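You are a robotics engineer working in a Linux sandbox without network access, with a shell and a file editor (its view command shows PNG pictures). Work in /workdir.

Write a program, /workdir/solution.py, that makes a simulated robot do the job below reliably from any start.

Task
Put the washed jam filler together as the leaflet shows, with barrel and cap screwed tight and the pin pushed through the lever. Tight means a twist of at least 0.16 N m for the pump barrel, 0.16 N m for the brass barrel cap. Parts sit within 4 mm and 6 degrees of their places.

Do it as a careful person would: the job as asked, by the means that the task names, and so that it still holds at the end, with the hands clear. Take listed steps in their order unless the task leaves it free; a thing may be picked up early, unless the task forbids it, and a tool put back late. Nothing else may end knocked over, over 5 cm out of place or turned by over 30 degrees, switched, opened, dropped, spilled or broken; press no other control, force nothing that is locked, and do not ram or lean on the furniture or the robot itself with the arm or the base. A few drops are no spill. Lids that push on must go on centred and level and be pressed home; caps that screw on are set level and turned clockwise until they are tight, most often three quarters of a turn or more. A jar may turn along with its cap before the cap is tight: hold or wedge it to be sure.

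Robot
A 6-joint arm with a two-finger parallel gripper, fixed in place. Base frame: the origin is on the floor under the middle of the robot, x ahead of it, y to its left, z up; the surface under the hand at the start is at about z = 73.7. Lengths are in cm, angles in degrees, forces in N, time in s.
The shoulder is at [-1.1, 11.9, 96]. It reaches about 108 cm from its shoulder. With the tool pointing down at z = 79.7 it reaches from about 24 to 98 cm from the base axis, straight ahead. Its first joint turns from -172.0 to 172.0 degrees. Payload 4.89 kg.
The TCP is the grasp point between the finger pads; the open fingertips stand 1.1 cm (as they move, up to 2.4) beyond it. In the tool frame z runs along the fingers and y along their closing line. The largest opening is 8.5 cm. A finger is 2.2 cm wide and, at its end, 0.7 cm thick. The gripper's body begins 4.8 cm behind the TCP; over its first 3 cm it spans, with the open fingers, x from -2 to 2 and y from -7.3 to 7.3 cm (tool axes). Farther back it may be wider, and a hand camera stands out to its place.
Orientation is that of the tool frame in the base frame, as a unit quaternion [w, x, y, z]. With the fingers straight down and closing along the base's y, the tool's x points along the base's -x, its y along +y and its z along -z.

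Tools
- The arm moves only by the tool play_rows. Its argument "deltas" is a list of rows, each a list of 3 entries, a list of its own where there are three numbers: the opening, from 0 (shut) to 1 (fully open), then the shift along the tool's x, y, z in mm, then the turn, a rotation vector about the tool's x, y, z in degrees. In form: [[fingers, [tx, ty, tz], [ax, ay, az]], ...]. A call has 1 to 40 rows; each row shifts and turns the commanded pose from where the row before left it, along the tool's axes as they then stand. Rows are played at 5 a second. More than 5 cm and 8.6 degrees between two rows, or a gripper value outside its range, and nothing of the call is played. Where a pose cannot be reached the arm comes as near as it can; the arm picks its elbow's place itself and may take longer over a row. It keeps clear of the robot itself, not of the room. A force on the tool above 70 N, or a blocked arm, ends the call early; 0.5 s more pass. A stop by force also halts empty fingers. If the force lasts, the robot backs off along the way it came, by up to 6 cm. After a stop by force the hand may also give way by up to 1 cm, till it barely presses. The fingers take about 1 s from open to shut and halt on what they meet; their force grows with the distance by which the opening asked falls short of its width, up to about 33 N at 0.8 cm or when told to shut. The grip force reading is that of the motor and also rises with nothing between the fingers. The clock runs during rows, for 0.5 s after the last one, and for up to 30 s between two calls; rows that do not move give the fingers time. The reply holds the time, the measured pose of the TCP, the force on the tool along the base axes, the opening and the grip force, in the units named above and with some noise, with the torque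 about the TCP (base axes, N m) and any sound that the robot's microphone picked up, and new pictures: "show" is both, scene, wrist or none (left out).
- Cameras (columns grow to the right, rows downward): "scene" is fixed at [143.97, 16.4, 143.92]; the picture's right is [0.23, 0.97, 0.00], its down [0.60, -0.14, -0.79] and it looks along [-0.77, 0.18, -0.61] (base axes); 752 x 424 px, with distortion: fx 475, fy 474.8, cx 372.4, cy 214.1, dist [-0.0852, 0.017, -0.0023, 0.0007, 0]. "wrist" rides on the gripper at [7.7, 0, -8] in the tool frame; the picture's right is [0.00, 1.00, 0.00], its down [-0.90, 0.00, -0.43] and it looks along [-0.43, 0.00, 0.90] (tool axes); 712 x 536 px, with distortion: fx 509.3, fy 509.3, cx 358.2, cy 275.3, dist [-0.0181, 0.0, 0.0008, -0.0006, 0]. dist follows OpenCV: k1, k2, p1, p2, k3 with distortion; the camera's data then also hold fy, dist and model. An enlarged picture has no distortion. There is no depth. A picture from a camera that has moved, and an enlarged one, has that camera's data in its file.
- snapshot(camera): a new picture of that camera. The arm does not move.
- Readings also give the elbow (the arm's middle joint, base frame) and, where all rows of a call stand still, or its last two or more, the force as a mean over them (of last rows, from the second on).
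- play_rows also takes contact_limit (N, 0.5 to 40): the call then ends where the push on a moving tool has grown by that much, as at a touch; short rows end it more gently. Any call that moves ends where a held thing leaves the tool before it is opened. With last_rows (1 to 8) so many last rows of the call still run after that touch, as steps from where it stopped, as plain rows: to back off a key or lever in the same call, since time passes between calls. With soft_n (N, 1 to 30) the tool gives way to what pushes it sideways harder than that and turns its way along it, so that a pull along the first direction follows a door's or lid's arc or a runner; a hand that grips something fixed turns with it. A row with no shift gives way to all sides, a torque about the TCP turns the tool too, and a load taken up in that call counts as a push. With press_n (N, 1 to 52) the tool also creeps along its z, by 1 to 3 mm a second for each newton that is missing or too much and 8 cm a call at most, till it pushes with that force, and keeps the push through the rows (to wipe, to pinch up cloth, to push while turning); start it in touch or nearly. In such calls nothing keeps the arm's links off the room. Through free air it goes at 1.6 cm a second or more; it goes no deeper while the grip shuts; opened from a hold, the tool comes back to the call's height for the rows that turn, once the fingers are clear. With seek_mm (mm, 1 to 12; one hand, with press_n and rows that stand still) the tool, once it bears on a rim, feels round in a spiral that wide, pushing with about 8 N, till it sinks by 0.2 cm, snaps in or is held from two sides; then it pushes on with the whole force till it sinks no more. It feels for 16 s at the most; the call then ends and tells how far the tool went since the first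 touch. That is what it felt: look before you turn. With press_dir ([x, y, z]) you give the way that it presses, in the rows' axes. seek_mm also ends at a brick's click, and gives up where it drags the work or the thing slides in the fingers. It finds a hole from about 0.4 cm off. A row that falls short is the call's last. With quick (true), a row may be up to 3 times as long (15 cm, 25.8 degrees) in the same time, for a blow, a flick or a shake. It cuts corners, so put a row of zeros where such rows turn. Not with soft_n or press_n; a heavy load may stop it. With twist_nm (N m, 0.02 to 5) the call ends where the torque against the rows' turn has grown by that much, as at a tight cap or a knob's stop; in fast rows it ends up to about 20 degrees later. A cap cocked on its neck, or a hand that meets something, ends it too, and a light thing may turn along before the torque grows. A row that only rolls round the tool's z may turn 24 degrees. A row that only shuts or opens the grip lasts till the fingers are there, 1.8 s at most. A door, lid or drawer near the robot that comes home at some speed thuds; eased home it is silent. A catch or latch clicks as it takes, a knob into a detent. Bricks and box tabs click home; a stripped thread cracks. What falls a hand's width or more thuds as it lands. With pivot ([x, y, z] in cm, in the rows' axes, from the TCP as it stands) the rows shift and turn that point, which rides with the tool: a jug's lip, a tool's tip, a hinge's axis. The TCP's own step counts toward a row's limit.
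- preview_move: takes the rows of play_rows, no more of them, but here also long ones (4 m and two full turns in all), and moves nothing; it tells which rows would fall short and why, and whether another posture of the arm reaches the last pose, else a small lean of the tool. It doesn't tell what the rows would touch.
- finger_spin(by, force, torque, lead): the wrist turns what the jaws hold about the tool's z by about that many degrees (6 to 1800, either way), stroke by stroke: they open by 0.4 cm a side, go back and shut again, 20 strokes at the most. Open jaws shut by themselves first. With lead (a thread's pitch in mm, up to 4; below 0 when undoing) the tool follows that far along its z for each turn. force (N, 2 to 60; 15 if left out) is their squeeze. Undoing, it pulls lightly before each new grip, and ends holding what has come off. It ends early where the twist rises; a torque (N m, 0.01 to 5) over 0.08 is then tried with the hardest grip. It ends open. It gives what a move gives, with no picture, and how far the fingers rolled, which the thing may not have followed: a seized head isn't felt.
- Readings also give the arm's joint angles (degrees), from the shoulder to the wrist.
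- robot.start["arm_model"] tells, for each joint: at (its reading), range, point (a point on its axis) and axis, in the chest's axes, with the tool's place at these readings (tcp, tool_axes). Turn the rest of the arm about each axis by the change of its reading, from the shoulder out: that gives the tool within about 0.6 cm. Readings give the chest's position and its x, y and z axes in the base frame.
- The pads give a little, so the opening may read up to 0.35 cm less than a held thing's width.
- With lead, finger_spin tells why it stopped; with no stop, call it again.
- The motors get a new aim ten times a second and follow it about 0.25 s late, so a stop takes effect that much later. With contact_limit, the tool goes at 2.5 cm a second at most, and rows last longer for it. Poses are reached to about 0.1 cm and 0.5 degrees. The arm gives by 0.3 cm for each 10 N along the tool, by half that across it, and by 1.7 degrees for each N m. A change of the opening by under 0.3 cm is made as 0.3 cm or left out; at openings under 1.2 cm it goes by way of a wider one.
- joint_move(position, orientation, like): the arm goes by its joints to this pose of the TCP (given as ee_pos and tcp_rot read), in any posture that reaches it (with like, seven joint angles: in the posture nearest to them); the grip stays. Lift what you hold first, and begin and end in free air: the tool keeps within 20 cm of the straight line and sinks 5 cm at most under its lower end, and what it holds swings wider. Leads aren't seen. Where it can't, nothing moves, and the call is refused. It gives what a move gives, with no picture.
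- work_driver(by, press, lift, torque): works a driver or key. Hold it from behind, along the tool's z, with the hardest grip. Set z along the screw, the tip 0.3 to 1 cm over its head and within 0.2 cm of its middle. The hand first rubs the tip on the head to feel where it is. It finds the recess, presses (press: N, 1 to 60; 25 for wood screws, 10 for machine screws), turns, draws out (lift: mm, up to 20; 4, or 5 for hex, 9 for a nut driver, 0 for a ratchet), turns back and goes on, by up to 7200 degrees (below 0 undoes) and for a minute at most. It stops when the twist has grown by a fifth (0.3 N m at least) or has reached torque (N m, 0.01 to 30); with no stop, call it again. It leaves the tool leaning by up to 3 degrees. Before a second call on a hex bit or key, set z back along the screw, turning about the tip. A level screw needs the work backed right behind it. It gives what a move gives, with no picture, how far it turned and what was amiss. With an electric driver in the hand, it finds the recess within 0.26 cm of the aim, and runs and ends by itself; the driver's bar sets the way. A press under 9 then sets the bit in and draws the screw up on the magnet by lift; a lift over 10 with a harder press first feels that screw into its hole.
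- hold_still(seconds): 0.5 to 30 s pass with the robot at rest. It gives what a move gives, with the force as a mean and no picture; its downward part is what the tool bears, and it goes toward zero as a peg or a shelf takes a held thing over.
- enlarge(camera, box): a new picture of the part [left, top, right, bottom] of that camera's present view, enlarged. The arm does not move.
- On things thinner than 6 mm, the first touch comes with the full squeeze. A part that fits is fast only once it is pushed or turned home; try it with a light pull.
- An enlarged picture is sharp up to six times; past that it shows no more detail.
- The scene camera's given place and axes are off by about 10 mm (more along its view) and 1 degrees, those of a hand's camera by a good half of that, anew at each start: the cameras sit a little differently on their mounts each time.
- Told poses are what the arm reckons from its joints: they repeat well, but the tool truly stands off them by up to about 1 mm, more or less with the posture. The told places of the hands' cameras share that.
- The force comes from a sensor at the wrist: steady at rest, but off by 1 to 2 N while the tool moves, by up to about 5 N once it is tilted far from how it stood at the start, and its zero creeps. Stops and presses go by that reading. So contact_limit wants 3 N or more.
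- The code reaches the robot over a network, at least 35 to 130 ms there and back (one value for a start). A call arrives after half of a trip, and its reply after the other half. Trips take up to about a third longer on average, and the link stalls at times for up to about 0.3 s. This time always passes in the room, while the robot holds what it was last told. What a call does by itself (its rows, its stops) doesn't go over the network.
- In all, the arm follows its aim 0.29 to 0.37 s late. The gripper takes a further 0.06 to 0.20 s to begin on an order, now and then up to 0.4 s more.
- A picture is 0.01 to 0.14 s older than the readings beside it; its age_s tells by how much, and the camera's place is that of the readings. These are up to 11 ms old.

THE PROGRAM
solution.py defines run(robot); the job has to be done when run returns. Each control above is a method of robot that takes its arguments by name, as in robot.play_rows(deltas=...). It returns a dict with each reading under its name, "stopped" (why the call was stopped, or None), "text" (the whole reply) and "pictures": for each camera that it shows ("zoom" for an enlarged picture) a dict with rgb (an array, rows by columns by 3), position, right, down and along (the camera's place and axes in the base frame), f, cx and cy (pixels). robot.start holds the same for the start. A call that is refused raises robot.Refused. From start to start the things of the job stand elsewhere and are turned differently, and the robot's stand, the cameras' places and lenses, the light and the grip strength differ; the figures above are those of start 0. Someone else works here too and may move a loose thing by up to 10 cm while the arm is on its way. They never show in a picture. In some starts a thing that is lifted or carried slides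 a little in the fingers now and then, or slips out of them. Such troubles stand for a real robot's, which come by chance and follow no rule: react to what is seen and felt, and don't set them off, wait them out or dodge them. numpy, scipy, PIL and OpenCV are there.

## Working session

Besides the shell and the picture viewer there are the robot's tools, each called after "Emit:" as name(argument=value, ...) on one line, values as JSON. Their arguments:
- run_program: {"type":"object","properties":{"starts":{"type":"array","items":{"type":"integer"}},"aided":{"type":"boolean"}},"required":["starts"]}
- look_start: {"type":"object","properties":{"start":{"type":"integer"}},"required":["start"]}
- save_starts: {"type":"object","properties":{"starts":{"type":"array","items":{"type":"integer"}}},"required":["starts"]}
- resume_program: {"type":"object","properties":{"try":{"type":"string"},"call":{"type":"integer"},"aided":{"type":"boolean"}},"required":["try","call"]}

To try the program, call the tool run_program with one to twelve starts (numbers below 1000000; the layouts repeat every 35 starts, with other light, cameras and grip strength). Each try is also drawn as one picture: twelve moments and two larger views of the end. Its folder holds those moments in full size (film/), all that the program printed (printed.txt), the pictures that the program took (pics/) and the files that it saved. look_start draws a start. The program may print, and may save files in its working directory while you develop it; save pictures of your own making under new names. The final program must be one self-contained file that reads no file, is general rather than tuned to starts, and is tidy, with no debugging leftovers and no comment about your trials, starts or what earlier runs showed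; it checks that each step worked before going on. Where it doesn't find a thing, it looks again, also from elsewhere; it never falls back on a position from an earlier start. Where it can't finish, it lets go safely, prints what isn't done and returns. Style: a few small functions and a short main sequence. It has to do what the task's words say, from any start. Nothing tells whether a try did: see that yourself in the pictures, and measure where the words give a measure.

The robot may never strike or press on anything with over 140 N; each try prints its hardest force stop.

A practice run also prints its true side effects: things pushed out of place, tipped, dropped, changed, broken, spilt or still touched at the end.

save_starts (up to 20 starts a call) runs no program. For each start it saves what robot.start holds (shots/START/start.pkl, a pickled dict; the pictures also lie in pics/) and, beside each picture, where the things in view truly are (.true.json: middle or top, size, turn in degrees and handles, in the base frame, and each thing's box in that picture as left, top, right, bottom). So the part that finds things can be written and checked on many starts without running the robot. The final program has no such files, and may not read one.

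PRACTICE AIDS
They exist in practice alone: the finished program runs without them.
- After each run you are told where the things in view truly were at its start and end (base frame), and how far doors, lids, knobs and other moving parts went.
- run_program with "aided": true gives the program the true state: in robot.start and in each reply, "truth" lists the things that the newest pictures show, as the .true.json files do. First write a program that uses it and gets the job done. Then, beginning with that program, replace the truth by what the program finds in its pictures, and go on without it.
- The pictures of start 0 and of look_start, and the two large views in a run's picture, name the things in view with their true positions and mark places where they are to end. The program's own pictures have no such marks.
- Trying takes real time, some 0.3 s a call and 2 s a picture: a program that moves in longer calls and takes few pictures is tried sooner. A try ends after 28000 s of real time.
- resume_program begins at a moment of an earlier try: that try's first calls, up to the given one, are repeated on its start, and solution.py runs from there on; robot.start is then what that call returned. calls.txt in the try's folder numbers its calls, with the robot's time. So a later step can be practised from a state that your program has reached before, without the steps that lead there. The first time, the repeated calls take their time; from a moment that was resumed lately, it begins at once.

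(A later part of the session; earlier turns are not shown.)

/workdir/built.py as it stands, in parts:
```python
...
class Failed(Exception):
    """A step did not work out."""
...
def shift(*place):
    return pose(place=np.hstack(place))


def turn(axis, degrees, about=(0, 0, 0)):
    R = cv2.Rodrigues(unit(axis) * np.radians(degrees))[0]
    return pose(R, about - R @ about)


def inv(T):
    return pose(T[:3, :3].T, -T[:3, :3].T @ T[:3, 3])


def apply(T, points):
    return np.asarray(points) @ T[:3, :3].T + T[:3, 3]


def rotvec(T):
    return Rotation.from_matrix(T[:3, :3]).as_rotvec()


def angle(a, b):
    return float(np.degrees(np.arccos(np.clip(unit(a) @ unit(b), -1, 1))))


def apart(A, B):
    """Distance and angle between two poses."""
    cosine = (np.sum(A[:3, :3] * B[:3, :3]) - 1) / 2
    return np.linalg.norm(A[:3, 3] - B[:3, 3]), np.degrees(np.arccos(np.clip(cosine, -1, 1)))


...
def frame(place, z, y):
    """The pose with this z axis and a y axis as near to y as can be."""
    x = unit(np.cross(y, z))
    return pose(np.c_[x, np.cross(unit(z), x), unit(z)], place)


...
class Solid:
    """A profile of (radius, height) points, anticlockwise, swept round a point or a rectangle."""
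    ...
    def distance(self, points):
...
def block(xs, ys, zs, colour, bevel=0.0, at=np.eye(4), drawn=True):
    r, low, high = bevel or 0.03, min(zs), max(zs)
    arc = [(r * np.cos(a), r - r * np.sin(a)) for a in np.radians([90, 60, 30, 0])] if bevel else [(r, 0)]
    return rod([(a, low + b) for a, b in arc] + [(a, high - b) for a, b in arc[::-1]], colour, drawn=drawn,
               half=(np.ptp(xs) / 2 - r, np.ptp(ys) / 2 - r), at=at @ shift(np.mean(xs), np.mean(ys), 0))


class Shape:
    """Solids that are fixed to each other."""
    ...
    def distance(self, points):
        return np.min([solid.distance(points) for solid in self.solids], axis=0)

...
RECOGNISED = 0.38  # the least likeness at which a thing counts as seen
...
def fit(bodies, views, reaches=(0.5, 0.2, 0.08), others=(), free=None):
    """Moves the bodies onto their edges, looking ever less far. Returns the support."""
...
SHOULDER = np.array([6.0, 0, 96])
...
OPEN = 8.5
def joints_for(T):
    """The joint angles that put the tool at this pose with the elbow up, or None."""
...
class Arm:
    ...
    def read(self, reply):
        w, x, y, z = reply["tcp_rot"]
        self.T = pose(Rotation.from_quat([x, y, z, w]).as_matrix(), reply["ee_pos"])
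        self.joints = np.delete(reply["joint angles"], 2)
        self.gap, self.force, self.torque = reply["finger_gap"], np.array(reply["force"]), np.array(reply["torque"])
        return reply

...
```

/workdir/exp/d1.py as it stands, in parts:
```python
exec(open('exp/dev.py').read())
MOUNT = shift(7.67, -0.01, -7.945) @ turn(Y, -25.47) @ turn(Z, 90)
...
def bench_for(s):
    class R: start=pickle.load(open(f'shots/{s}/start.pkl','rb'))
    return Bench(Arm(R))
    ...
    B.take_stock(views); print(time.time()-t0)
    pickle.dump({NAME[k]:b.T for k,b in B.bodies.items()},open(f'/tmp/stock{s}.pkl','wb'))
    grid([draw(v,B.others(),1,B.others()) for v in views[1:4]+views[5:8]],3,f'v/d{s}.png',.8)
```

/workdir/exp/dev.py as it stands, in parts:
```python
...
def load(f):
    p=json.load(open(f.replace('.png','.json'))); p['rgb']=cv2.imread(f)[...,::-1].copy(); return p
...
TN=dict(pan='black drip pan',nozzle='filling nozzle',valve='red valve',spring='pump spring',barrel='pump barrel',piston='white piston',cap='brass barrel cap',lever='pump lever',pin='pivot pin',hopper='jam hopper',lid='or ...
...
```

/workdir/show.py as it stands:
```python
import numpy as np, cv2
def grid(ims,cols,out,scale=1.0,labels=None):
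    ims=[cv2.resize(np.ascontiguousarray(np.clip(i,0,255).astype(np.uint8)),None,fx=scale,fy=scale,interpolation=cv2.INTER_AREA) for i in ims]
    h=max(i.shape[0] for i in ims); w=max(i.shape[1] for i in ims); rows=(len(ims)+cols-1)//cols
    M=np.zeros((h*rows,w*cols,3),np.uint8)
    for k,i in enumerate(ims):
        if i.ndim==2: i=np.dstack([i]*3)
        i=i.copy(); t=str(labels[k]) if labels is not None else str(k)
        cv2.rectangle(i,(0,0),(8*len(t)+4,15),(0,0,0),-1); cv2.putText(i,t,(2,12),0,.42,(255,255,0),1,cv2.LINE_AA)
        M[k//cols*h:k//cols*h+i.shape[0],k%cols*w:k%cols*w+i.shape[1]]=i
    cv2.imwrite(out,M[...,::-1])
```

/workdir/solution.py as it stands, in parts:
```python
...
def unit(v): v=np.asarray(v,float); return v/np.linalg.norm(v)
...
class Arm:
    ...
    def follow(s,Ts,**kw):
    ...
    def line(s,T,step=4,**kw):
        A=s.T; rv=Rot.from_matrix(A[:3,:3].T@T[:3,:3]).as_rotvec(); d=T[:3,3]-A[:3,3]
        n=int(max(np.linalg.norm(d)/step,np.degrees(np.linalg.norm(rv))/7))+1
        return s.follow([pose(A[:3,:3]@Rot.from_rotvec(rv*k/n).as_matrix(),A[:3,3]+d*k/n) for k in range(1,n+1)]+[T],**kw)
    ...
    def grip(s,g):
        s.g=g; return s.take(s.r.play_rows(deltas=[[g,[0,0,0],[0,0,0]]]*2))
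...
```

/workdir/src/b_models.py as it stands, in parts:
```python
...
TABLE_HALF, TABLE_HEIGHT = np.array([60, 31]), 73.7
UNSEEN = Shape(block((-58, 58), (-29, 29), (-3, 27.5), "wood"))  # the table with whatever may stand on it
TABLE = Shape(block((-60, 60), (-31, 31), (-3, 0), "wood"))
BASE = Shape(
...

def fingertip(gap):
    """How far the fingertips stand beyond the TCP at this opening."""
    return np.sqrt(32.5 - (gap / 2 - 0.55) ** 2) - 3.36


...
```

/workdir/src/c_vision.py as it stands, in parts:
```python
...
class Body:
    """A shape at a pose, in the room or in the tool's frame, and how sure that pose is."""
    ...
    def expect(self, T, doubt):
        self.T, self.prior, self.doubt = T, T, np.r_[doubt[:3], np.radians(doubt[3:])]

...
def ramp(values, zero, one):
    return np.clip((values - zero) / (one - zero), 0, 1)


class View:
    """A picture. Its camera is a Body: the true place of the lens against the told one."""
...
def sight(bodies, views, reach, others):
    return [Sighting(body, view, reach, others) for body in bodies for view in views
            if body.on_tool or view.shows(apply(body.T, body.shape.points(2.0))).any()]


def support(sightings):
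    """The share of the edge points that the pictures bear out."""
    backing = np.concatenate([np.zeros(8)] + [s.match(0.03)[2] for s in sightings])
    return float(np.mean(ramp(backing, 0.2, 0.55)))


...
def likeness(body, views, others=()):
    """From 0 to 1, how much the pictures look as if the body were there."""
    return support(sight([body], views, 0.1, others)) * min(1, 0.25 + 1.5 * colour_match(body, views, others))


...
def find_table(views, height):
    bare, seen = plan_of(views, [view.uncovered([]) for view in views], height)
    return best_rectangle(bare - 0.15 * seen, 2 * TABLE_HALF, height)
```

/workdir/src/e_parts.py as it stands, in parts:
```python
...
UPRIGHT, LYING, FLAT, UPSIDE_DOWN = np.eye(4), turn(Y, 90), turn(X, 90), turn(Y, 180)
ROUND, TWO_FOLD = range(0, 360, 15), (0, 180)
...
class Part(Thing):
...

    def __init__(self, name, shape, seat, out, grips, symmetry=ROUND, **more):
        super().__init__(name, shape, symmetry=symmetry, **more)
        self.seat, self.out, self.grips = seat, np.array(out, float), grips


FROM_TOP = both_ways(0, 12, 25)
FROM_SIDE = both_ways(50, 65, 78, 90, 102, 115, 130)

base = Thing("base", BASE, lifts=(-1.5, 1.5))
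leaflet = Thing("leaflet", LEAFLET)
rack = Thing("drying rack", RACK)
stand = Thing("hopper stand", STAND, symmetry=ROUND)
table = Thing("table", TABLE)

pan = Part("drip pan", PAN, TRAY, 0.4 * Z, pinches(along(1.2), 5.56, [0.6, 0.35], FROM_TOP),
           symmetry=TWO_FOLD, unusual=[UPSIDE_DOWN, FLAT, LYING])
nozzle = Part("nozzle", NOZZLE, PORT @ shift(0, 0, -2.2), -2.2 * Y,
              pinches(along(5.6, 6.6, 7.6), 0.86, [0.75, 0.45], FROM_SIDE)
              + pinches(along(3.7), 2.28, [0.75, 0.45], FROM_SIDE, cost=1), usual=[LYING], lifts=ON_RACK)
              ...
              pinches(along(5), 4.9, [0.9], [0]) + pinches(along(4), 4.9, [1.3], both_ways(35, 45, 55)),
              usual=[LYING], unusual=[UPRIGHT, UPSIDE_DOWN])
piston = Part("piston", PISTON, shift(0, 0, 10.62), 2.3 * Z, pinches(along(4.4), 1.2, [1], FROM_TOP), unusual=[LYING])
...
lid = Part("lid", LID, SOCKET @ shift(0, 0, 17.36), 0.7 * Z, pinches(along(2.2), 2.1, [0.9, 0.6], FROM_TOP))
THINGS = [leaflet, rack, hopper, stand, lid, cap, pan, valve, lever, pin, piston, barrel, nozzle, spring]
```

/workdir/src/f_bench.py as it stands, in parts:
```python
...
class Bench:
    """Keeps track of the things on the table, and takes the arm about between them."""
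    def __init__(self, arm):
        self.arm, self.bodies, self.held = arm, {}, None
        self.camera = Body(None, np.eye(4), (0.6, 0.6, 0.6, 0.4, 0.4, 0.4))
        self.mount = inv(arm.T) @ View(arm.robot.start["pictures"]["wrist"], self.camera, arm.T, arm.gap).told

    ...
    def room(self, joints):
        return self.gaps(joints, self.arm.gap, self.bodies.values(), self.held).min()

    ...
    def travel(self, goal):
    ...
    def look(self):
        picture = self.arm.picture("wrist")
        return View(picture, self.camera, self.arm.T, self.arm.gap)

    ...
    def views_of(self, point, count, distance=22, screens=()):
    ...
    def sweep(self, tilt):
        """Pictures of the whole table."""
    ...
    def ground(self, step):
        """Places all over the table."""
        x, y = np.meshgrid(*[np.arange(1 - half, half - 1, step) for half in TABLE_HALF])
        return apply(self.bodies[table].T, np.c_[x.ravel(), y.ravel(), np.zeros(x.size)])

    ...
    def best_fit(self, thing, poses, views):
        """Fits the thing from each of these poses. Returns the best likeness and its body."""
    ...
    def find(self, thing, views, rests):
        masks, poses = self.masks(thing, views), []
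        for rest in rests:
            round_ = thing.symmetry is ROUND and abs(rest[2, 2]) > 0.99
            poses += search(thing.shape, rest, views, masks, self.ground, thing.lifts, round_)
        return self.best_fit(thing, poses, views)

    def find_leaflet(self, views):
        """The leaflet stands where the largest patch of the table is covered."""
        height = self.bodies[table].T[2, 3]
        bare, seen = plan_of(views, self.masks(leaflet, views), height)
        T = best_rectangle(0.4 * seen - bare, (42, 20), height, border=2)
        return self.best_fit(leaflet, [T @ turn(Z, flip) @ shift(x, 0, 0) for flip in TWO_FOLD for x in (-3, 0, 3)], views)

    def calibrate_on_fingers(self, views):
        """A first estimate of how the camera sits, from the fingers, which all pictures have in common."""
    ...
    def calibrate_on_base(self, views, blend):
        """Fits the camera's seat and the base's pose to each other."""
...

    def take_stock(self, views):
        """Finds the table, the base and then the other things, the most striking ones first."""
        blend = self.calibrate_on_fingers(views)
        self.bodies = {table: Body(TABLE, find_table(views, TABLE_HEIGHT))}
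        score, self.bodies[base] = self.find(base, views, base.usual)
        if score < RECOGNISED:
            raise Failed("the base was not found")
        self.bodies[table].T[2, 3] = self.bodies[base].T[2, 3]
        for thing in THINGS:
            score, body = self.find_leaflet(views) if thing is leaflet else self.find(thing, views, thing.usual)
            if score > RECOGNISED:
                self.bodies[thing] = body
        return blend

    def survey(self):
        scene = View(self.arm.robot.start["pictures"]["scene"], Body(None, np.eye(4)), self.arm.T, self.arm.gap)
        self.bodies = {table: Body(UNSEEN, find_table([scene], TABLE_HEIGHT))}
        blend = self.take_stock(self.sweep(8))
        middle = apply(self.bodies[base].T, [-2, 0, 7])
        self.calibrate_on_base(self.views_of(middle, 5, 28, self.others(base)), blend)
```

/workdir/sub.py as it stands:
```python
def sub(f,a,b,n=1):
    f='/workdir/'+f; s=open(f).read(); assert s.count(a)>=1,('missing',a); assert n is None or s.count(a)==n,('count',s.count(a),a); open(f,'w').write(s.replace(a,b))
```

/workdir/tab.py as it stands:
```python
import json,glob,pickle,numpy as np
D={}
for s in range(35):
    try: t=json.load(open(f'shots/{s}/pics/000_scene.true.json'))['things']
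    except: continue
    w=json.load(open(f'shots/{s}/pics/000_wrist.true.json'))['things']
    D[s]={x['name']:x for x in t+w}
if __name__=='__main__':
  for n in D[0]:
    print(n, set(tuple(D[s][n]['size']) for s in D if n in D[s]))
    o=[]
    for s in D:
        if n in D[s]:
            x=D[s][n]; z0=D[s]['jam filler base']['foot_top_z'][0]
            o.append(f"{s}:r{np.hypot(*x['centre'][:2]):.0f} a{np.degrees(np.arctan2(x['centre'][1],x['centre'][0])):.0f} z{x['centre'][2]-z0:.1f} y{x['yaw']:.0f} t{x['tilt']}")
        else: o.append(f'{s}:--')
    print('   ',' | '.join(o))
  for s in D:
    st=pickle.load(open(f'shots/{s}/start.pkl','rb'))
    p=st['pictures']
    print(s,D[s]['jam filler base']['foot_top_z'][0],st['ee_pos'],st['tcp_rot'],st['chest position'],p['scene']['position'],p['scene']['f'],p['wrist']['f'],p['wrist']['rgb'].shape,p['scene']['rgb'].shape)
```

```bash
cd /workdir && ls runs/007_start0/pics | head -5; python3 - <<'E'
from sub import sub
s=open('src/f_bench.py').read(); i=s.index('    def take_stock')
s=s[:i]+'''    def survey(self):
        """Finds the table, the base and the leaflet, calibrates the camera, and finds the other things."""
        scene = View(self.arm.robot.start["pictures"]["scene"], Body(None, np.eye(4)), self.arm.T, self.arm.gap)
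        self.bodies[table] = Body(TABLE, find_table([scene], TABLE_HEIGHT))
        self.unseen = [Body(blanket(27.5), self.bodies[table].T)]
        views = self.sweep(8)
        blend = self.calibrate_on_fingers(views)
        self.bodies[table].T = find_table(views, TABLE_HEIGHT)
        if not self.note(base, *self.find(base, views, base.usual)):
            raise Failed("the base was not found")
        self.bodies[table].T[2, 3] = self.bodies[base].T[2, 3]
        if not self.note(leaflet, *self.find_leaflet(views)):
            raise Failed("the leaflet was not found")
        self.unseen = [Body(blanket(13), self.bodies[table].T)]
        self.calibrate_on_base(self.views_of(apply(self.bodies[base].T, [-2, 0, 7.5]), 5, 30), blend)
        for thing in THINGS:
            self.note(thing, *self.find(thing, views, thing.usual))
        self.unseen = []

    def note(self, thing, score, body):
        if score > RECOGNISED:
            self.bodies[thing] = body
        return score > RECOGNISED

    def inspect(self, part):
        """Looks closely at a loose part from two sides, and hunts for it if it is gone. Returns the views."""
        for attempt in range(4):
            if part in self.bodies:
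                body = self.bodies[part]
                views = self.views_of(body.middle, 2, 19 + body.shape.radius, self.others(part, rack, stand))
                if self.note(part, *self.best_fit(part, part.lookalikes(body.T), views)):
                    return views
                del self.bodies[part]
                if self.note(part, *self.find(part, views[-1:], part.rests)):
                    continue
                if self.note(part, *self.find(part, self.views_of(body.middle, 2, 40), part.rests)):
                    continue
            self.note(part, *self.find(part, self.sweep(16 + 8 * attempt), part.rests))
        raise Failed(f"the {part.name} was not found")
'''
open('src/f_bench.py','w').write(s)
sub('src/f_bench.py','self.arm, self.bodies, self.held = arm, {}, None','self.arm, self.bodies, self.unseen, self.held = arm, {}, [], None')
sub('src/f_bench.py','self.arm.gap, self.bodies.values(), self.held','self.arm.gap, [*self.bodies.values(), *self.unseen], self.held')
sub('src/b_models.py','UNSEEN = Shape(block((-58, 58), (-29, 29), (-3, 27.5), "wood"))  # the table with whatever may stand on it\n','')
sub('src/b_models.py','def fingertip(gap)','''def blanket(height):
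    """The space over the table in which things may stand that have not been seen yet."""
    return Shape(block((-58, 58), (-29, 29), (0, height), "wood"))


def fingertip(gap)''')
sub('src/e_parts.py','THINGS = [leaflet, rack','THINGS = [rack')
sub('src/e_parts.py','''np.array(out, float), grips
''','''np.array(out, float), grips

    def lookalikes(self, T):
        """This pose, and those that it is easily taken for from afar."""
        if abs(T[2, 2]) > 0.3:
            return [T]
        rolls = (0, 90) if self.symmetry is TWO_FOLD else (0,)
        middle = apply(T, self.shape.middle)
        return [turn(Z, flip, middle) @ T @ turn(Z, roll) for flip in TWO_FOLD for roll in rolls]

    def equivalents(self, T):
        """All poses that are the same as this one, given the part's symmetry."""
        if self.symmetry is ROUND and abs(T[2, 2]) < 0.98:
            T = frame(T[:3, 3], T[:3, 2], np.cross(Z, T[:3, 2]))
        return [T @ turn(Z, roll) for roll in self.symmetry]
''')
E
cat > src/g_task.py <<'E'


# ---------------------------------------------------------------- choosing grips

Hold = collections.namedtuple("Hold", "cost tool opening grip")
BACK_OFF = 5.0


def hold_cost(bench, part, T, tool, grip, opening, lift):
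    """How tight it is for the hand to take the part at T, to move off with it, and to come or go empty."""
    others = [body for thing, body in bench.bodies.items() if thing is not part]
    stages = [(tool, grip.width, others), (tool, opening, others + [Body(part.shape, T)]),
              (tool @ shift(0, 0, -2), opening, others), (tool @ shift(0, 0, -BACK_OFF), opening, others),
              (shift(lift / 2) @ tool, grip.width, others), (shift(lift) @ tool, grip.width, others)]
    cost = 0
    for place, width, bodies in stages:
        joints = joints_for(place)
        gaps = [0] if joints is None else bench.gaps(joints, width, bodies)
        if min(gaps) < 0.1:
            return np.inf
        cost = max(cost, np.sum(ramp(gaps, 1.2, 0) ** 4))
    return 2 * cost


def best_hold(bench, part, T, grip, lift):
    """The easiest way to have the hand in this grip on the part at T, or None."""
    options, best = [], Hold(np.inf, None, None, grip)
    for tool in (same @ grip.T for same in part.equivalents(T)):
        joints, tilt = joints_for(tool), angle(tool[:3, 2], -Z)
        if joints is not None and tilt < 95:
            strain = (joints[5] / 170) ** 2 + ramp(joints[2], 35, 14) + ramp(abs(joints[4] - 90), 40, 70)
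            options.append((tilt / 25 + strain, tool))
    for ease, tool in sorted(options, key=lambda option: option[0]):
        for slack, risk in ((2.0, 0), (1.2, 0.3), (0.7, 0.8)):
            if ease + risk < best.cost:
                opening = min(max(grip.width + slack, 1.5), OPEN)
                cost = ease + risk + hold_cost(bench, part, T, tool, grip, opening, lift)
                best = Hold(cost, tool, opening, grip) if cost < best.cost else best
    return best if best.cost < np.inf else None


def holds(bench, part, T, lift=4 * Z, among=None):
    """The best hold for each grip that is possible, by the grip's number."""
    found = {k: best_hold(bench, part, T, part.grips[k], lift) for k in among or range(len(part.grips))}
    return {k: hold for k, hold in found.items() if hold}


def cheapest(taking, leaving):
    """The best pair of holds that have the same grip, or None."""
    pairs = [(taking[k], leaving[k]) for k in taking if k in leaving]
    return min(pairs, key=lambda pair: pair[0].cost + pair[1].cost, default=None)


def free_spots(bench, part):
    """Places on the table with room round them, the handiest first."""
    places = bench.ground(3)
    inside = np.min(TABLE_HALF - np.abs(apply(inv(bench.bodies[table].T), places)[:, :2]), axis=1)
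    room = np.min([inside] + [body.shape.distance(apply(inv(body.T), places)) for body in bench.others(part)], axis=0)
    cost = (np.maximum(0, 11 - room) + np.maximum(0, np.abs(np.linalg.norm((places - SHOULDER)[:, :2], axis=1) - 62) - 10) / 3
            + np.linalg.norm(places - bench.bodies[part].middle, axis=1) / 15)
    return [places[k] for k in np.argsort(cost) if room[k] > part.shape.radius + 1][:12:3]


def plan_move(bench, part):
    """Holds to take the part and to leave it, and the pose to set it down in if it needs a new grip first."""
    home = bench.bodies[base].T
    taking = holds(bench, part, bench.bodies[part].T)
    seating = holds(bench, part, home @ part.seat, home[:3, :3] @ (part.out + STAND_OFF * unit(part.out)), part.seating)
    if cheapest(taking, seating):
        return *cheapest(taking, seating), None
    for spot in free_spots(bench, part) if taking and seating else ():
        options = []
        for rest in part.rests:
            for yaw in [0] if part.symmetry is ROUND and abs(rest[2, 2]) > 0.99 else range(0, 360, 45):
                T = shift(spot) @ turn(Z, yaw) @ rest
                first = cheapest(taking, holds(bench, part, T, among=list(taking)))
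                second = first and cheapest(holds(bench, part, T, among=list(seating)), seating)
                if second:
                    options.append((sum(hold.cost for hold in first + second), *first, T))
        if options:
            return min(options, key=lambda option: option[0])[1:]
    raise Failed(f"there is no way to grip the {part.name}")


# ---------------------------------------------------------------- handling parts

STAND_OFF = 1.2


def pick(bench, part, views, hold):
    """Takes the part and lifts it. Returns False if it had moved."""
    arm, body = bench.arm, bench.bodies[part]
    bench.travel(hold.tool @ shift(0, 0, -BACK_OFF))
    arm.grip(hold.opening)
    view = bench.look()
    if likeness(body, [view], bench.others(part, rack)) < 0.25:
        return False
    if arm.line(hold.tool, 0.5, contact_limit=8):
        arm.line(hold.tool @ shift(0, 0, -BACK_OFF))
        return False
    arm.grip(0)
    if abs(arm.gap - hold.grip.width + 0.1) > 0.35:
        arm.grip(hold.opening)
        arm.line(hold.tool @ shift(0, 0, -BACK_OFF))
        return False
    del bench.bodies[part]
    bench.held = Body(part.shape, inv(arm.T) @ hold.tool @ inv(hold.grip.T), on_tool=True)
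    check_grip(bench, bench.look())
    arm.line(shift(4 * Z) @ arm.T, 1.0)
    return True


def check_grip(bench, view):
    held = bench.held
    held.expect(held.T, (0.05, 0.1, 0.05, 0.5, 0.5, 0.5))
    return fit([held], [view], (0.3, 0.12, 0.06))


def let_go(bench, hold):
    bench.held = None
    bench.arm.grip(hold.opening)
    bench.arm.line(bench.arm.T @ shift(0, 0, -BACK_OFF), 1.0)


def tool_for(bench, part, T, hold):
    """The tool's pose, near the planned one, that has the held part at T."""
    now = hold.tool @ bench.held.T
    if part.symmetry is ROUND:
        return frame(T[:3, 3], T[:3, 2], now[:3, 1]) @ inv(bench.held.T)
    return min(part.equivalents(T), key=lambda same: apart(same, now)[1]) @ inv(bench.held.T)


def set_down(bench, part, T, hold):
    tool = tool_for(bench, part, T, hold)
    bench.travel(shift(3 * Z) @ tool)
    check_grip(bench, bench.look())
    tool = tool_for(bench, part, T, hold)
    bench.arm.line(shift(0.6 * Z) @ tool, 0.8)
    bench.arm.line(shift(-0.1 * Z) @ tool, 0.1, contact_limit=4)
    bench.bodies[part] = Body(part.shape, T, part.doubt)
    let_go(bench, hold)


def line_up(bench, part, hold):
    """Brings the held part before its seat and takes aim. Returns the tool's pose with the part seated."""
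    home = bench.bodies[base]
    out = home.T[:3, :3] @ (part.out + STAND_OFF * unit(part.out))
    bench.travel(shift(out) @ tool_for(bench, part, home.T @ part.seat, hold))
    view = bench.look()
    check_grip(bench, view)
    local = Body(home.shape, home.T, (0.08, 0.08, 0.03, 0.01, 0.01, 0.1))
    fit([local], [view], (0.3, 0.12, 0.06), [bench.held])
    return tool_for(bench, part, local.T @ part.seat, hold)


def insert(bench, part, seated):
    arm, out = bench.arm, bench.bodies[base].T[:3, :3] @ part.out
    way = -unit(out)
    arm.line(shift(out - 0.4 * way) @ seated, 0.4)
    arm.line(shift(0.1 * way) @ seated, 0.15, contact_limit=5)
    arm.rest()
    print("short", (seated - arm.T)[:3, 3] @ way, (seated - arm.T)[:3, 3])
    if (seated - arm.T)[:3, 3] @ way > 0.1:
        for force in (10, 20) if part in (barrel, cap) else (12, 25, 45):
            arm.follow([arm.T] * 8, press_n=force, press_dir=(way @ arm.T[:3, :3]).tolist())
            print("short", (seated - arm.T)[:3, 3] @ way)
            if (seated - arm.T)[:3, 3] @ way < 0.1:
                break
        arm.line(shift(-0.02 * force * way) @ arm.T, 0.2)
    bench.look()


def screw(bench, part, hold, seated):
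    arm = bench.arm
    for stroke in range(8):
        axis = arm.T @ bench.held.T
        stopped = arm.follow([turn(Z, -a, axis[:3, 3]) @ arm.T for a in range(4, 61, 4)], press_n=6, twist_nm=0.25)
        arm.rest()
        print("height", (arm.T - seated)[:3, 3])
        if stopped:
            break
        arm.grip(hold.grip.width + 0.9)
        arm.line(turn(Z, 60, axis[:3, 3]) @ arm.T)
        arm.grip(0)


def mount(bench, part):
    for _ in range(4):
        views = bench.inspect(part)
        taking, leaving, stopover = plan_move(bench, part)
        if not pick(bench, part, views, taking):
            continue
        if stopover is not None:
            set_down(bench, part, stopover, leaving)
            continue
        seated = line_up(bench, part, leaving)
        insert(bench, part, seated)
        if part in (barrel, cap):
            screw(bench, part, leaving, seated)
        let_go(bench, leaving)
        home = bench.bodies[base]
        home.shape = Shape(*home.shape.solids, *[Solid(s.profile, s.colour, s.half, part.seat @ s.at, False) for s in part.shape.solids])
        bench.arm.grip(OPEN)
        return
    raise Failed(f"the {part.name} could not be fitted")


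def run(robot):
    bench = Bench(Arm(robot))
    bench.survey()
    for part in [pan, nozzle, valve, spring, barrel, piston, cap, lever, pin, hopper, lid]:
        mount(bench, part)
E
cat > exp/debug.py <<'E'


# ======== development only
import pickle, traceback, time
np.set_printoptions(precision=2, suppress=True, linewidth=200)
NAME = {v: k for k, v in list(globals().items()) if isinstance(v, Thing)}
class Spy:
    def __init__(s, r): s.r = r; s.start = r.start; s.Refused = r.Refused; s.n = 0; s.truth = {}
    def __getattr__(s, name):
        def f(**kw):
            r = getattr(s.r, name)(**kw); s.n += 1; s.last = r
            for t in r.get('truth', []): s.truth[t['name']] = t
            o = {k: (np.round(v, 2).tolist()) for k, v in kw.items() if k not in ('deltas', 'camera', 'box')}
            extra = [l for l in r['text'].split('\n') if l.split(':')[0] not in ('time_s','ee_pos','tcp_rot','force','torque','finger_gap','grip_force','joint angles','elbow','chest position','chest axes','mean force','truth')]
            if name != 'enlarge' and 'ee_pos' in r:
                print(f"  #{s.n} t{r['time_s']:.0f} {name[:4]}{len(kw.get('deltas', []))} {o or ''} p{r['ee_pos']} F{r.get('mean force', r['force'])} M{r['torque']} g{r['finger_gap']}/{r['grip_force']}", ' '.join(extra)[:260])
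            return r
        return f
LOG = []
def wrap(owner, name, after=None, before=None):
    g = owner if isinstance(owner, dict) else None
    f = g[name] if g else getattr(owner, name)
    def w(*a, **k):
        b = before(*a, **k) if before else None
        t = time.process_time(); r = f(*a, **k); w.t = time.process_time() - t
        if after: after(r, b, w.t, *a, **k)
        return r
    g.__setitem__(name, w) if g else setattr(owner, name, w)
def ps(T): return f"{T[:3,3]} z{T[:3,2]} x{T[:3,0]}"
def state(b): return dict(camera=b.camera.T, bodies={NAME[k]: v.T for k, v in b.bodies.items()}, held=b.held and b.held.T)
def _look(v, _, t, b):
    n = b.arm.robot.n; LOG.append(dict(n=n, tool=v.tool, gap=b.arm.gap, part=CUR[0], **state(b))); v.n = n; print(f'  #{n} look')
CUR = [None]
G = globals()
wrap(Bench, 'look', _look)
wrap(Bench, 'best_fit', lambda r, _, t, b, thing, poses, views, *a: print(f' fit {NAME[thing]} {r[0]:.2f}', r[1] and f'{r[1].middle} z{r[1].T[:3,2]}', [v.n for v in views]))
wrap(Bench, 'calibrate_on_base', lambda r, _, t, b, views, blend: print(' camera', b.camera.T[:3, 3], np.degrees(rotvec(b.camera.T)), 'hand', blend.hand[0].T[:3, 3], 'base', ps(b.bodies[base].T), [round(support(sight([b.bodies[base]], [v], .1, ())), 2) for v in views]))
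wrap(G, 'plan_move', lambda r, _, t, b, part: print(f' plan {t:.1f}s', *[f'cost {h.cost:.1f} open {h.opening:.1f} tilt {angle(h.tool[:3,2],-Z):.0f} q{joints_for(h.tool).round()}' for h in r[:2]], 'grip', ps(r[0].grip.T), 'stopover' if r[2] is not None else ''))
def _fit(r, old, t, bodies, views, *a, **k):
    b = bodies[0]
    if len(views) == 1 and 'free' not in k and (b.on_tool or len(b.shape.solids) > 9):
        print('  ', 'held' if b.on_tool else 'base', f'{r:.2f} moved', (b.T - old)[:3, 3], np.degrees(rotvec(b.T @ inv(old))))
wrap(G, 'fit', _fit, lambda bodies, *a, **k: bodies[0].T)
def _mount(b, part):
    CUR[0] = NAME[part]; print('==', NAME[part], 'after call', b.arm.robot.n)
wrap(G, 'mount', None, _mount)
_run = run
def run(robot):
    try: _run(Spy(robot))
    except Exception: print(traceback.format_exc()[-900:])
    finally: pickle.dump(LOG, open('log.pkl', 'wb'))
E
cat > build.sh <<'E'
cd /workdir && cat src/[a-z]_*.py $@ > solution.py && python3 -m py_compile solution.py && wc -l solution.py
E
./build.sh exp/debug.py
cat > exp/p1.py <<'E'
exec(open('exp/dev.py').read())
def ps(T): return f"{T[:3,3]} z{T[:3,2]}"
for s in map(int,sys.argv[1:]):
    class R: start=pickle.load(open(f'shots/{s}/start.pkl','rb'))
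    B=Bench(Arm(R)); B.bodies={globals()[k]:Body(globals()[k].shape,T) for k,T in pickle.load(open(f'/tmp/stock{s}.pkl','rb')).items()}
    for part in [pan, nozzle, valve, spring, barrel, piston, cap, lever, pin, hopper, lid]:
        t=time.time()
        try:
            r=plan_move(B,part); print(part.name,f'{time.time()-t:.1f}s', *[f'| cost {h.cost:.1f} open {h.opening:.1f} tilt {angle(h.tool[:3,2],-Z):.0f} q{joints_for(h.tool).round()}' for h in r[:2]], ps(r[0].grip.T), 'stopover' if r[2] is not None else '')
        except Exception as e: print(part.name,repr(e))
        B.bodies.pop(part,0); home=B.bodies[base]
        home.shape = Shape(*home.shape.solids, *[Solid(s.profile, s.colour, s.half, part.seat @ s.at, False) for s in part.shape.solids])
E
python3 - <<'E'
from sub import sub
sub('src/e_parts.py','grips, symmetry=ROUND, **more):','grips, symmetry=ROUND, seating=None, **more):')
sub('src/e_parts.py','self.seat, self.out, self.grips = seat, np.array(out, float), grips','self.seat, self.out, self.grips, self.seating = seat, np.array(out, float), grips, seating')
sub('src/e_parts.py','usual=[LYING], unusual=[UPRIGHT, UPSIDE_DOWN])','seating=[0], usual=[LYING], unusual=[UPRIGHT, UPSIDE_DOWN])')
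E
export OMP_NUM_THREADS=1 OPENBLAS_NUM_THREADS=1; python3 exp/p1.py 15 12
```

```text
000_scene.json
000_scene.png
000_wrist.json
000_wrist.png
004_zoom.json
1336 solution.py
drip pan Failed('there is no way to grip the drip pan')
nozzle 12.5s | cost 0.3 open 4.3 tilt 1 q[  3.  60.  53. 113.  89.  74.] | cost 0.4 open 4.3 tilt 0 q[ 25.  39.  90. 129.  90. -26.] [-1.86  0.    3.7 ] z[1. 0. 0.] 
valve 2.0s | cost 0.0 open 3.2 tilt 0 q[ 41.  51.  70. 121.  90.  -0.] | cost 0.1 open 3.2 tilt 0 q[ 21.  28. 102. 130.  90.  16.] [-0.    0.    4.54] z[ 0.  0. -1.] 
spring 0.4s | cost 0.0 open 5.3 tilt 0 q[ 53.  46.  83. 128.  90.   5.] | cost 0.0 open 5.3 tilt 0 q[ 21.  28. 102. 130.  90.  16.] [-0.    0.    3.53] z[ 0.  0. -1.] 
barrel Failed('there is no way to grip the barrel')
piston 0.3s | cost 0.0 open 3.2 tilt 0 q[ 40.  27. 113. 140.  90.  -2.] | cost 0.0 open 3.2 tilt 0 q[ 21.  23.  99. 122.  90.   1.] [-0.    0.    5.74] z[ 0.  0. -1.] 
cap 1.0s | cost 1.0 open 7.6 tilt 0 q[ 37.  38. 100. 138.  90.   2.] | cost 0.4 open 7.6 tilt 0 q[ 21.  25. 100. 125.  90.  16.] [-0.    0.    2.19] z[ 0.  0. -1.] 
lever 4.0s | cost 1.8 open 3.0 tilt 15 q[-21.  33. 114. 153.  77.  22.] | cost 0.6 open 3.0 tilt 0 q[  23.   21.   98.  119.   90. -118.] [-2.04  0.    9.2 ] z[1. 0. 0.] 
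pin 4.7s | cost 1.4 open 3.6 tilt 11 q[ 14.  54.  66. 109.  91.  -7.] | cost 2.4 open 3.6 tilt 12 q[ 14.  23.  98. 131.  83. 144.] [1.99 0.   4.08] z[-0.98  0.    0.21] 
hopper 2.8s | cost 0.0 open 2.4 tilt 0 q[  5.  26. 102. 128.  90.   4.] | cost 0.0 open 2.4 tilt 0 q[ 22.  13. 111. 124.  90.   1.] [-0.    5.   11.93] z[ 0.  0. -1.] 
lid 3.7s | cost 0.0 open 4.1 tilt 0 q[ -9.  41.  91. 132.  90.  -6.] | cost 0.0 open 4.1 tilt 0 q[ 16.   9. 110. 119.  90.  -4.] [-0.    0.    3.92] z[ 0.  0. -1.] 
drip pan Failed('there is no way to grip the drip pan')
nozzle 12.4s | cost 1.4 open 2.9 tilt 0 q[ 50.  62.  50. 112.  90. 151.] | cost 0.0 open 2.9 tilt 0 q[ 61.  54.  61. 115.  90. -26.] [-1.89  0.    7.6 ] z[1. 0. 0.] 
valve 2.0s | cost 0.0 open 3.2 tilt 0 q[ 77.  47.  77. 124.  90.  -2.] | cost 0.1 open 3.2 tilt 0 q[ 57.  38.  85. 123.  90.  15.] [-0.    0.    4.54] z[ 0.  0. -1.] 
spring 0.4s | cost 0.0 open 5.3 tilt 0 q[ 79.  39.  95. 134.  90.  -3.] | cost 0.0 open 5.3 tilt 0 q[ 57.  37.  85. 122.  90.  15.] [-0.    0.    3.53] z[ 0.  0. -1.] 
barrel 2.2s | cost 2.1 open 6.9 tilt 45 q[ 83.  59.  63. 107. 133. -67.] | cost 2.0 open 6.9 tilt 45 q[ 86.  48.  96. 162. 132.  64.] [-0.51  0.    4.51] z[ 0.71  0.   -0.71] stopover
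piston 0.2s | cost 0.0 open 3.2 tilt 0 q[ 75.  62.  47. 108.  90.   7.] | cost 0.0 open 3.2 tilt 0 q[ 57.  34.  82. 116.  90.  -0.] [-0.    0.    5.74] z[ 0.  0. -1.] 
cap 0.6s | cost 0.7 open 7.6 tilt 0 q[ 80.  60.  55. 115.  90.  -3.] | cost 0.4 open 7.6 tilt 0 q[ 57.  35.  83. 119.  90.  15.] [-0.    0.    2.19] z[ 0.  0. -1.] 
lever Failed('there is no way to grip the lever')
pin Failed('there is no way to grip the pin')
hopper 2.4s | cost 0.0 open 2.4 tilt 0 q[ 34.  30.  95. 125.  90.   2.] | cost 0.0 open 2.4 tilt 0 q[ 57.  23.  96. 119.  90.   0.] [-0.    5.   11.93] z[ 0.  0. -1.] 
lid 3.3s | cost 0.0 open 4.1 tilt 0 q[ 23.  61.  50. 111.  90.   7.] | cost 0.0 open 4.1 tilt 0 q[ 52.  20.  95. 115.  90.  -5.] [-0.    0.    3.92] z[ 0.  0. -1.] 
```

```bash
cd /workdir && cat > /tmp/t.py <<'E'
exec(open('exp/dev.py').read())
for s in range(20):
    for n in 'pan nozzle valve spring barrel piston cap lever pin hopper lid'.split():
        t=D[s].get(TN[n])
        if t is None: print(s,n,'none'); continue
        c=np.array(t['centre'])-SHOULDER; r=np.hypot(*c[:2])
        if r>89: print(s,n,round(r,1),'az',round(np.degrees(np.arctan2(c[1],c[0]))),'yaw',t['yaw'],t['tilt'],t['size'])
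for s in (0,1,3,7,9,12,14,15):
    B=pickle.load(open(f'/tmp/stock{s}.pkl','rb'))
    print(s,[(n,round(np.degrees(np.arctan2(B[n][1,2],B[n][0,2]))),D[s][TN[n]]['yaw'],D[s][TN[n]]['tilt']) for n in ('pin','nozzle','lever','barrel','hopper') if n!='hopper' or s==3])
E
python3 /tmp/t.py
```

```text
0 nozzle 92.7 az 17 yaw 121.0 11 [2.3, 9.6, 2.3]
1 pan 93.6 az -43 yaw -167.0 0 [5.6, 7.2, 1.8]
1 piston 99.2 az -48 yaw 49.0 0 [3.9, 3.9, 5.7]
1 cap 99.8 az -57 yaw 171.0 0 [5.6, 5.6, 1.7]
2 lever 97.4 az 53 yaw 55.0 2 [16.4, 2.1, 2.1]
3 nozzle 96.3 az 73 yaw -70.0 0 [2.3, 9.6, 2.3]
3 pin 101.3 az 60 yaw 16.0 11 [1.6, 5.4, 1.6]
4 nozzle 91.9 az 50 yaw -17.0 101 [2.3, 9.6, 2.3]
5 lever 94.2 az 39 yaw -46.0 2 [16.4, 2.1, 2.1]
5 pin 96.9 az 50 yaw -96.0 11 [1.6, 5.4, 1.6]
7 nozzle 92.8 az 68 yaw 128.0 0 [2.3, 9.6, 2.3]
7 valve 93.6 az 88 yaw -141.0 0 [2.4, 2.4, 3.2]
7 lever 92.0 az 56 yaw 50.0 12 [16.4, 2.1, 2.1]
8 lever 93.7 az 41 yaw -21.0 2 [16.4, 2.1, 2.1]
8 pin 104.5 az 46 yaw -62.0 34 [1.6, 5.4, 1.6]
9 nozzle 89.7 az 69 yaw 118.0 11 [2.3, 9.6, 2.3]
9 lever 91.0 az 61 yaw -167.0 1 [16.4, 2.1, 2.1]
9 pin 94.4 az 64 yaw 82.0 11 [1.6, 5.4, 1.6]
10 lever 92.6 az 14 yaw 23.0 1 [16.4, 2.1, 2.1]
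11 pin 93.3 az 63 yaw -74.0 26 [1.6, 5.4, 1.6]
12 lever 100.8 az 51 yaw -156.0 92 [16.4, 2.1, 2.1]
12 pin 98.5 az 60 yaw 71.0 11 [1.6, 5.4, 1.6]
13 lever 97.9 az 9 yaw -5.0 2 [16.4, 2.1, 2.1]
13 pin 89.2 az 3 yaw 86.0 11 [1.6, 5.4, 1.6]
14 lever 99.1 az 49 yaw 155.0 3 [16.4, 2.1, 2.1]
14 pin 103.0 az 56 yaw 117.0 11 [1.6, 5.4, 1.6]
16 nozzle 99.8 az 66 yaw -97.0 0 [2.3, 9.6, 2.3]
16 spring 94.5 az 81 yaw 124.0 0 [3.7, 3.7, 3.6]
16 barrel 90.9 az 91 yaw -150.0 90 [4.9, 4.9, 7.0]
16 lever 92.4 az 54 yaw -10.0 2 [16.4, 2.1, 2.1]
17 nozzle 95.7 az 69 yaw 70.0 0 [2.3, 9.6, 2.3]
17 lever 93.3 az 56 yaw 4.0 2 [16.4, 2.1, 2.1]
19 lever 102.7 az 46 yaw 47.0 1 [16.4, 2.1, 2.1]
19 pin 94.9 az 65 yaw -82.0 11 [1.6, 5.4, 1.6]
0 [('pin', -132, -43.0, 11), ('nozzle', 31, 121.0, 11), ('lever', 127, 125.0, 0), ('barrel', 106, 106.0, 90)]
1 [('pin', 14, 104.0, 11), ('nozzle', -95, 135.0, 0), ('lever', -16, -16.0, 7), ('barrel', -72, -72.0, 90)]
3 [('pin', -75, 16.0, 11), ('nozzle', -159, -70.0, 0), ('lever', -156, -157.0, 3), ('barrel', -111, -111.0, 90), ('hopper', -43, 49.0, 63)]
7 [('pin', -119, -29.0, 11), ('nozzle', 39, 128.0, 0), ('lever', 50, 50.0, 12), ('barrel', 53, 53.0, 90)]
9 [('pin', -10, 82.0, 11), ('nozzle', 31, 118.0, 11), ('lever', -166, -167.0, 1), ('barrel', 121, 120.0, 90)]
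12 [('pin', -19, 71.0, 11), ('nozzle', -100, -10.0, 0), ('lever', -155, -156.0, 92), ('barrel', 157, 156.0, 90)]Traceback (most recent call last):
  File "/tmp/t.py", line 10, in <module>
    print(s,[(n,round(np.degrees(np.arctan2(B[n][1,2],B[n][0,2]))),D[s][TN[n]]['yaw'],D[s][TN[n]]['tilt']) for n in ('pin','nozzle','lever','barrel','hopper') if n!='hopper' or s==3])
                                            ~^^^
KeyError: 'nozzle'
```

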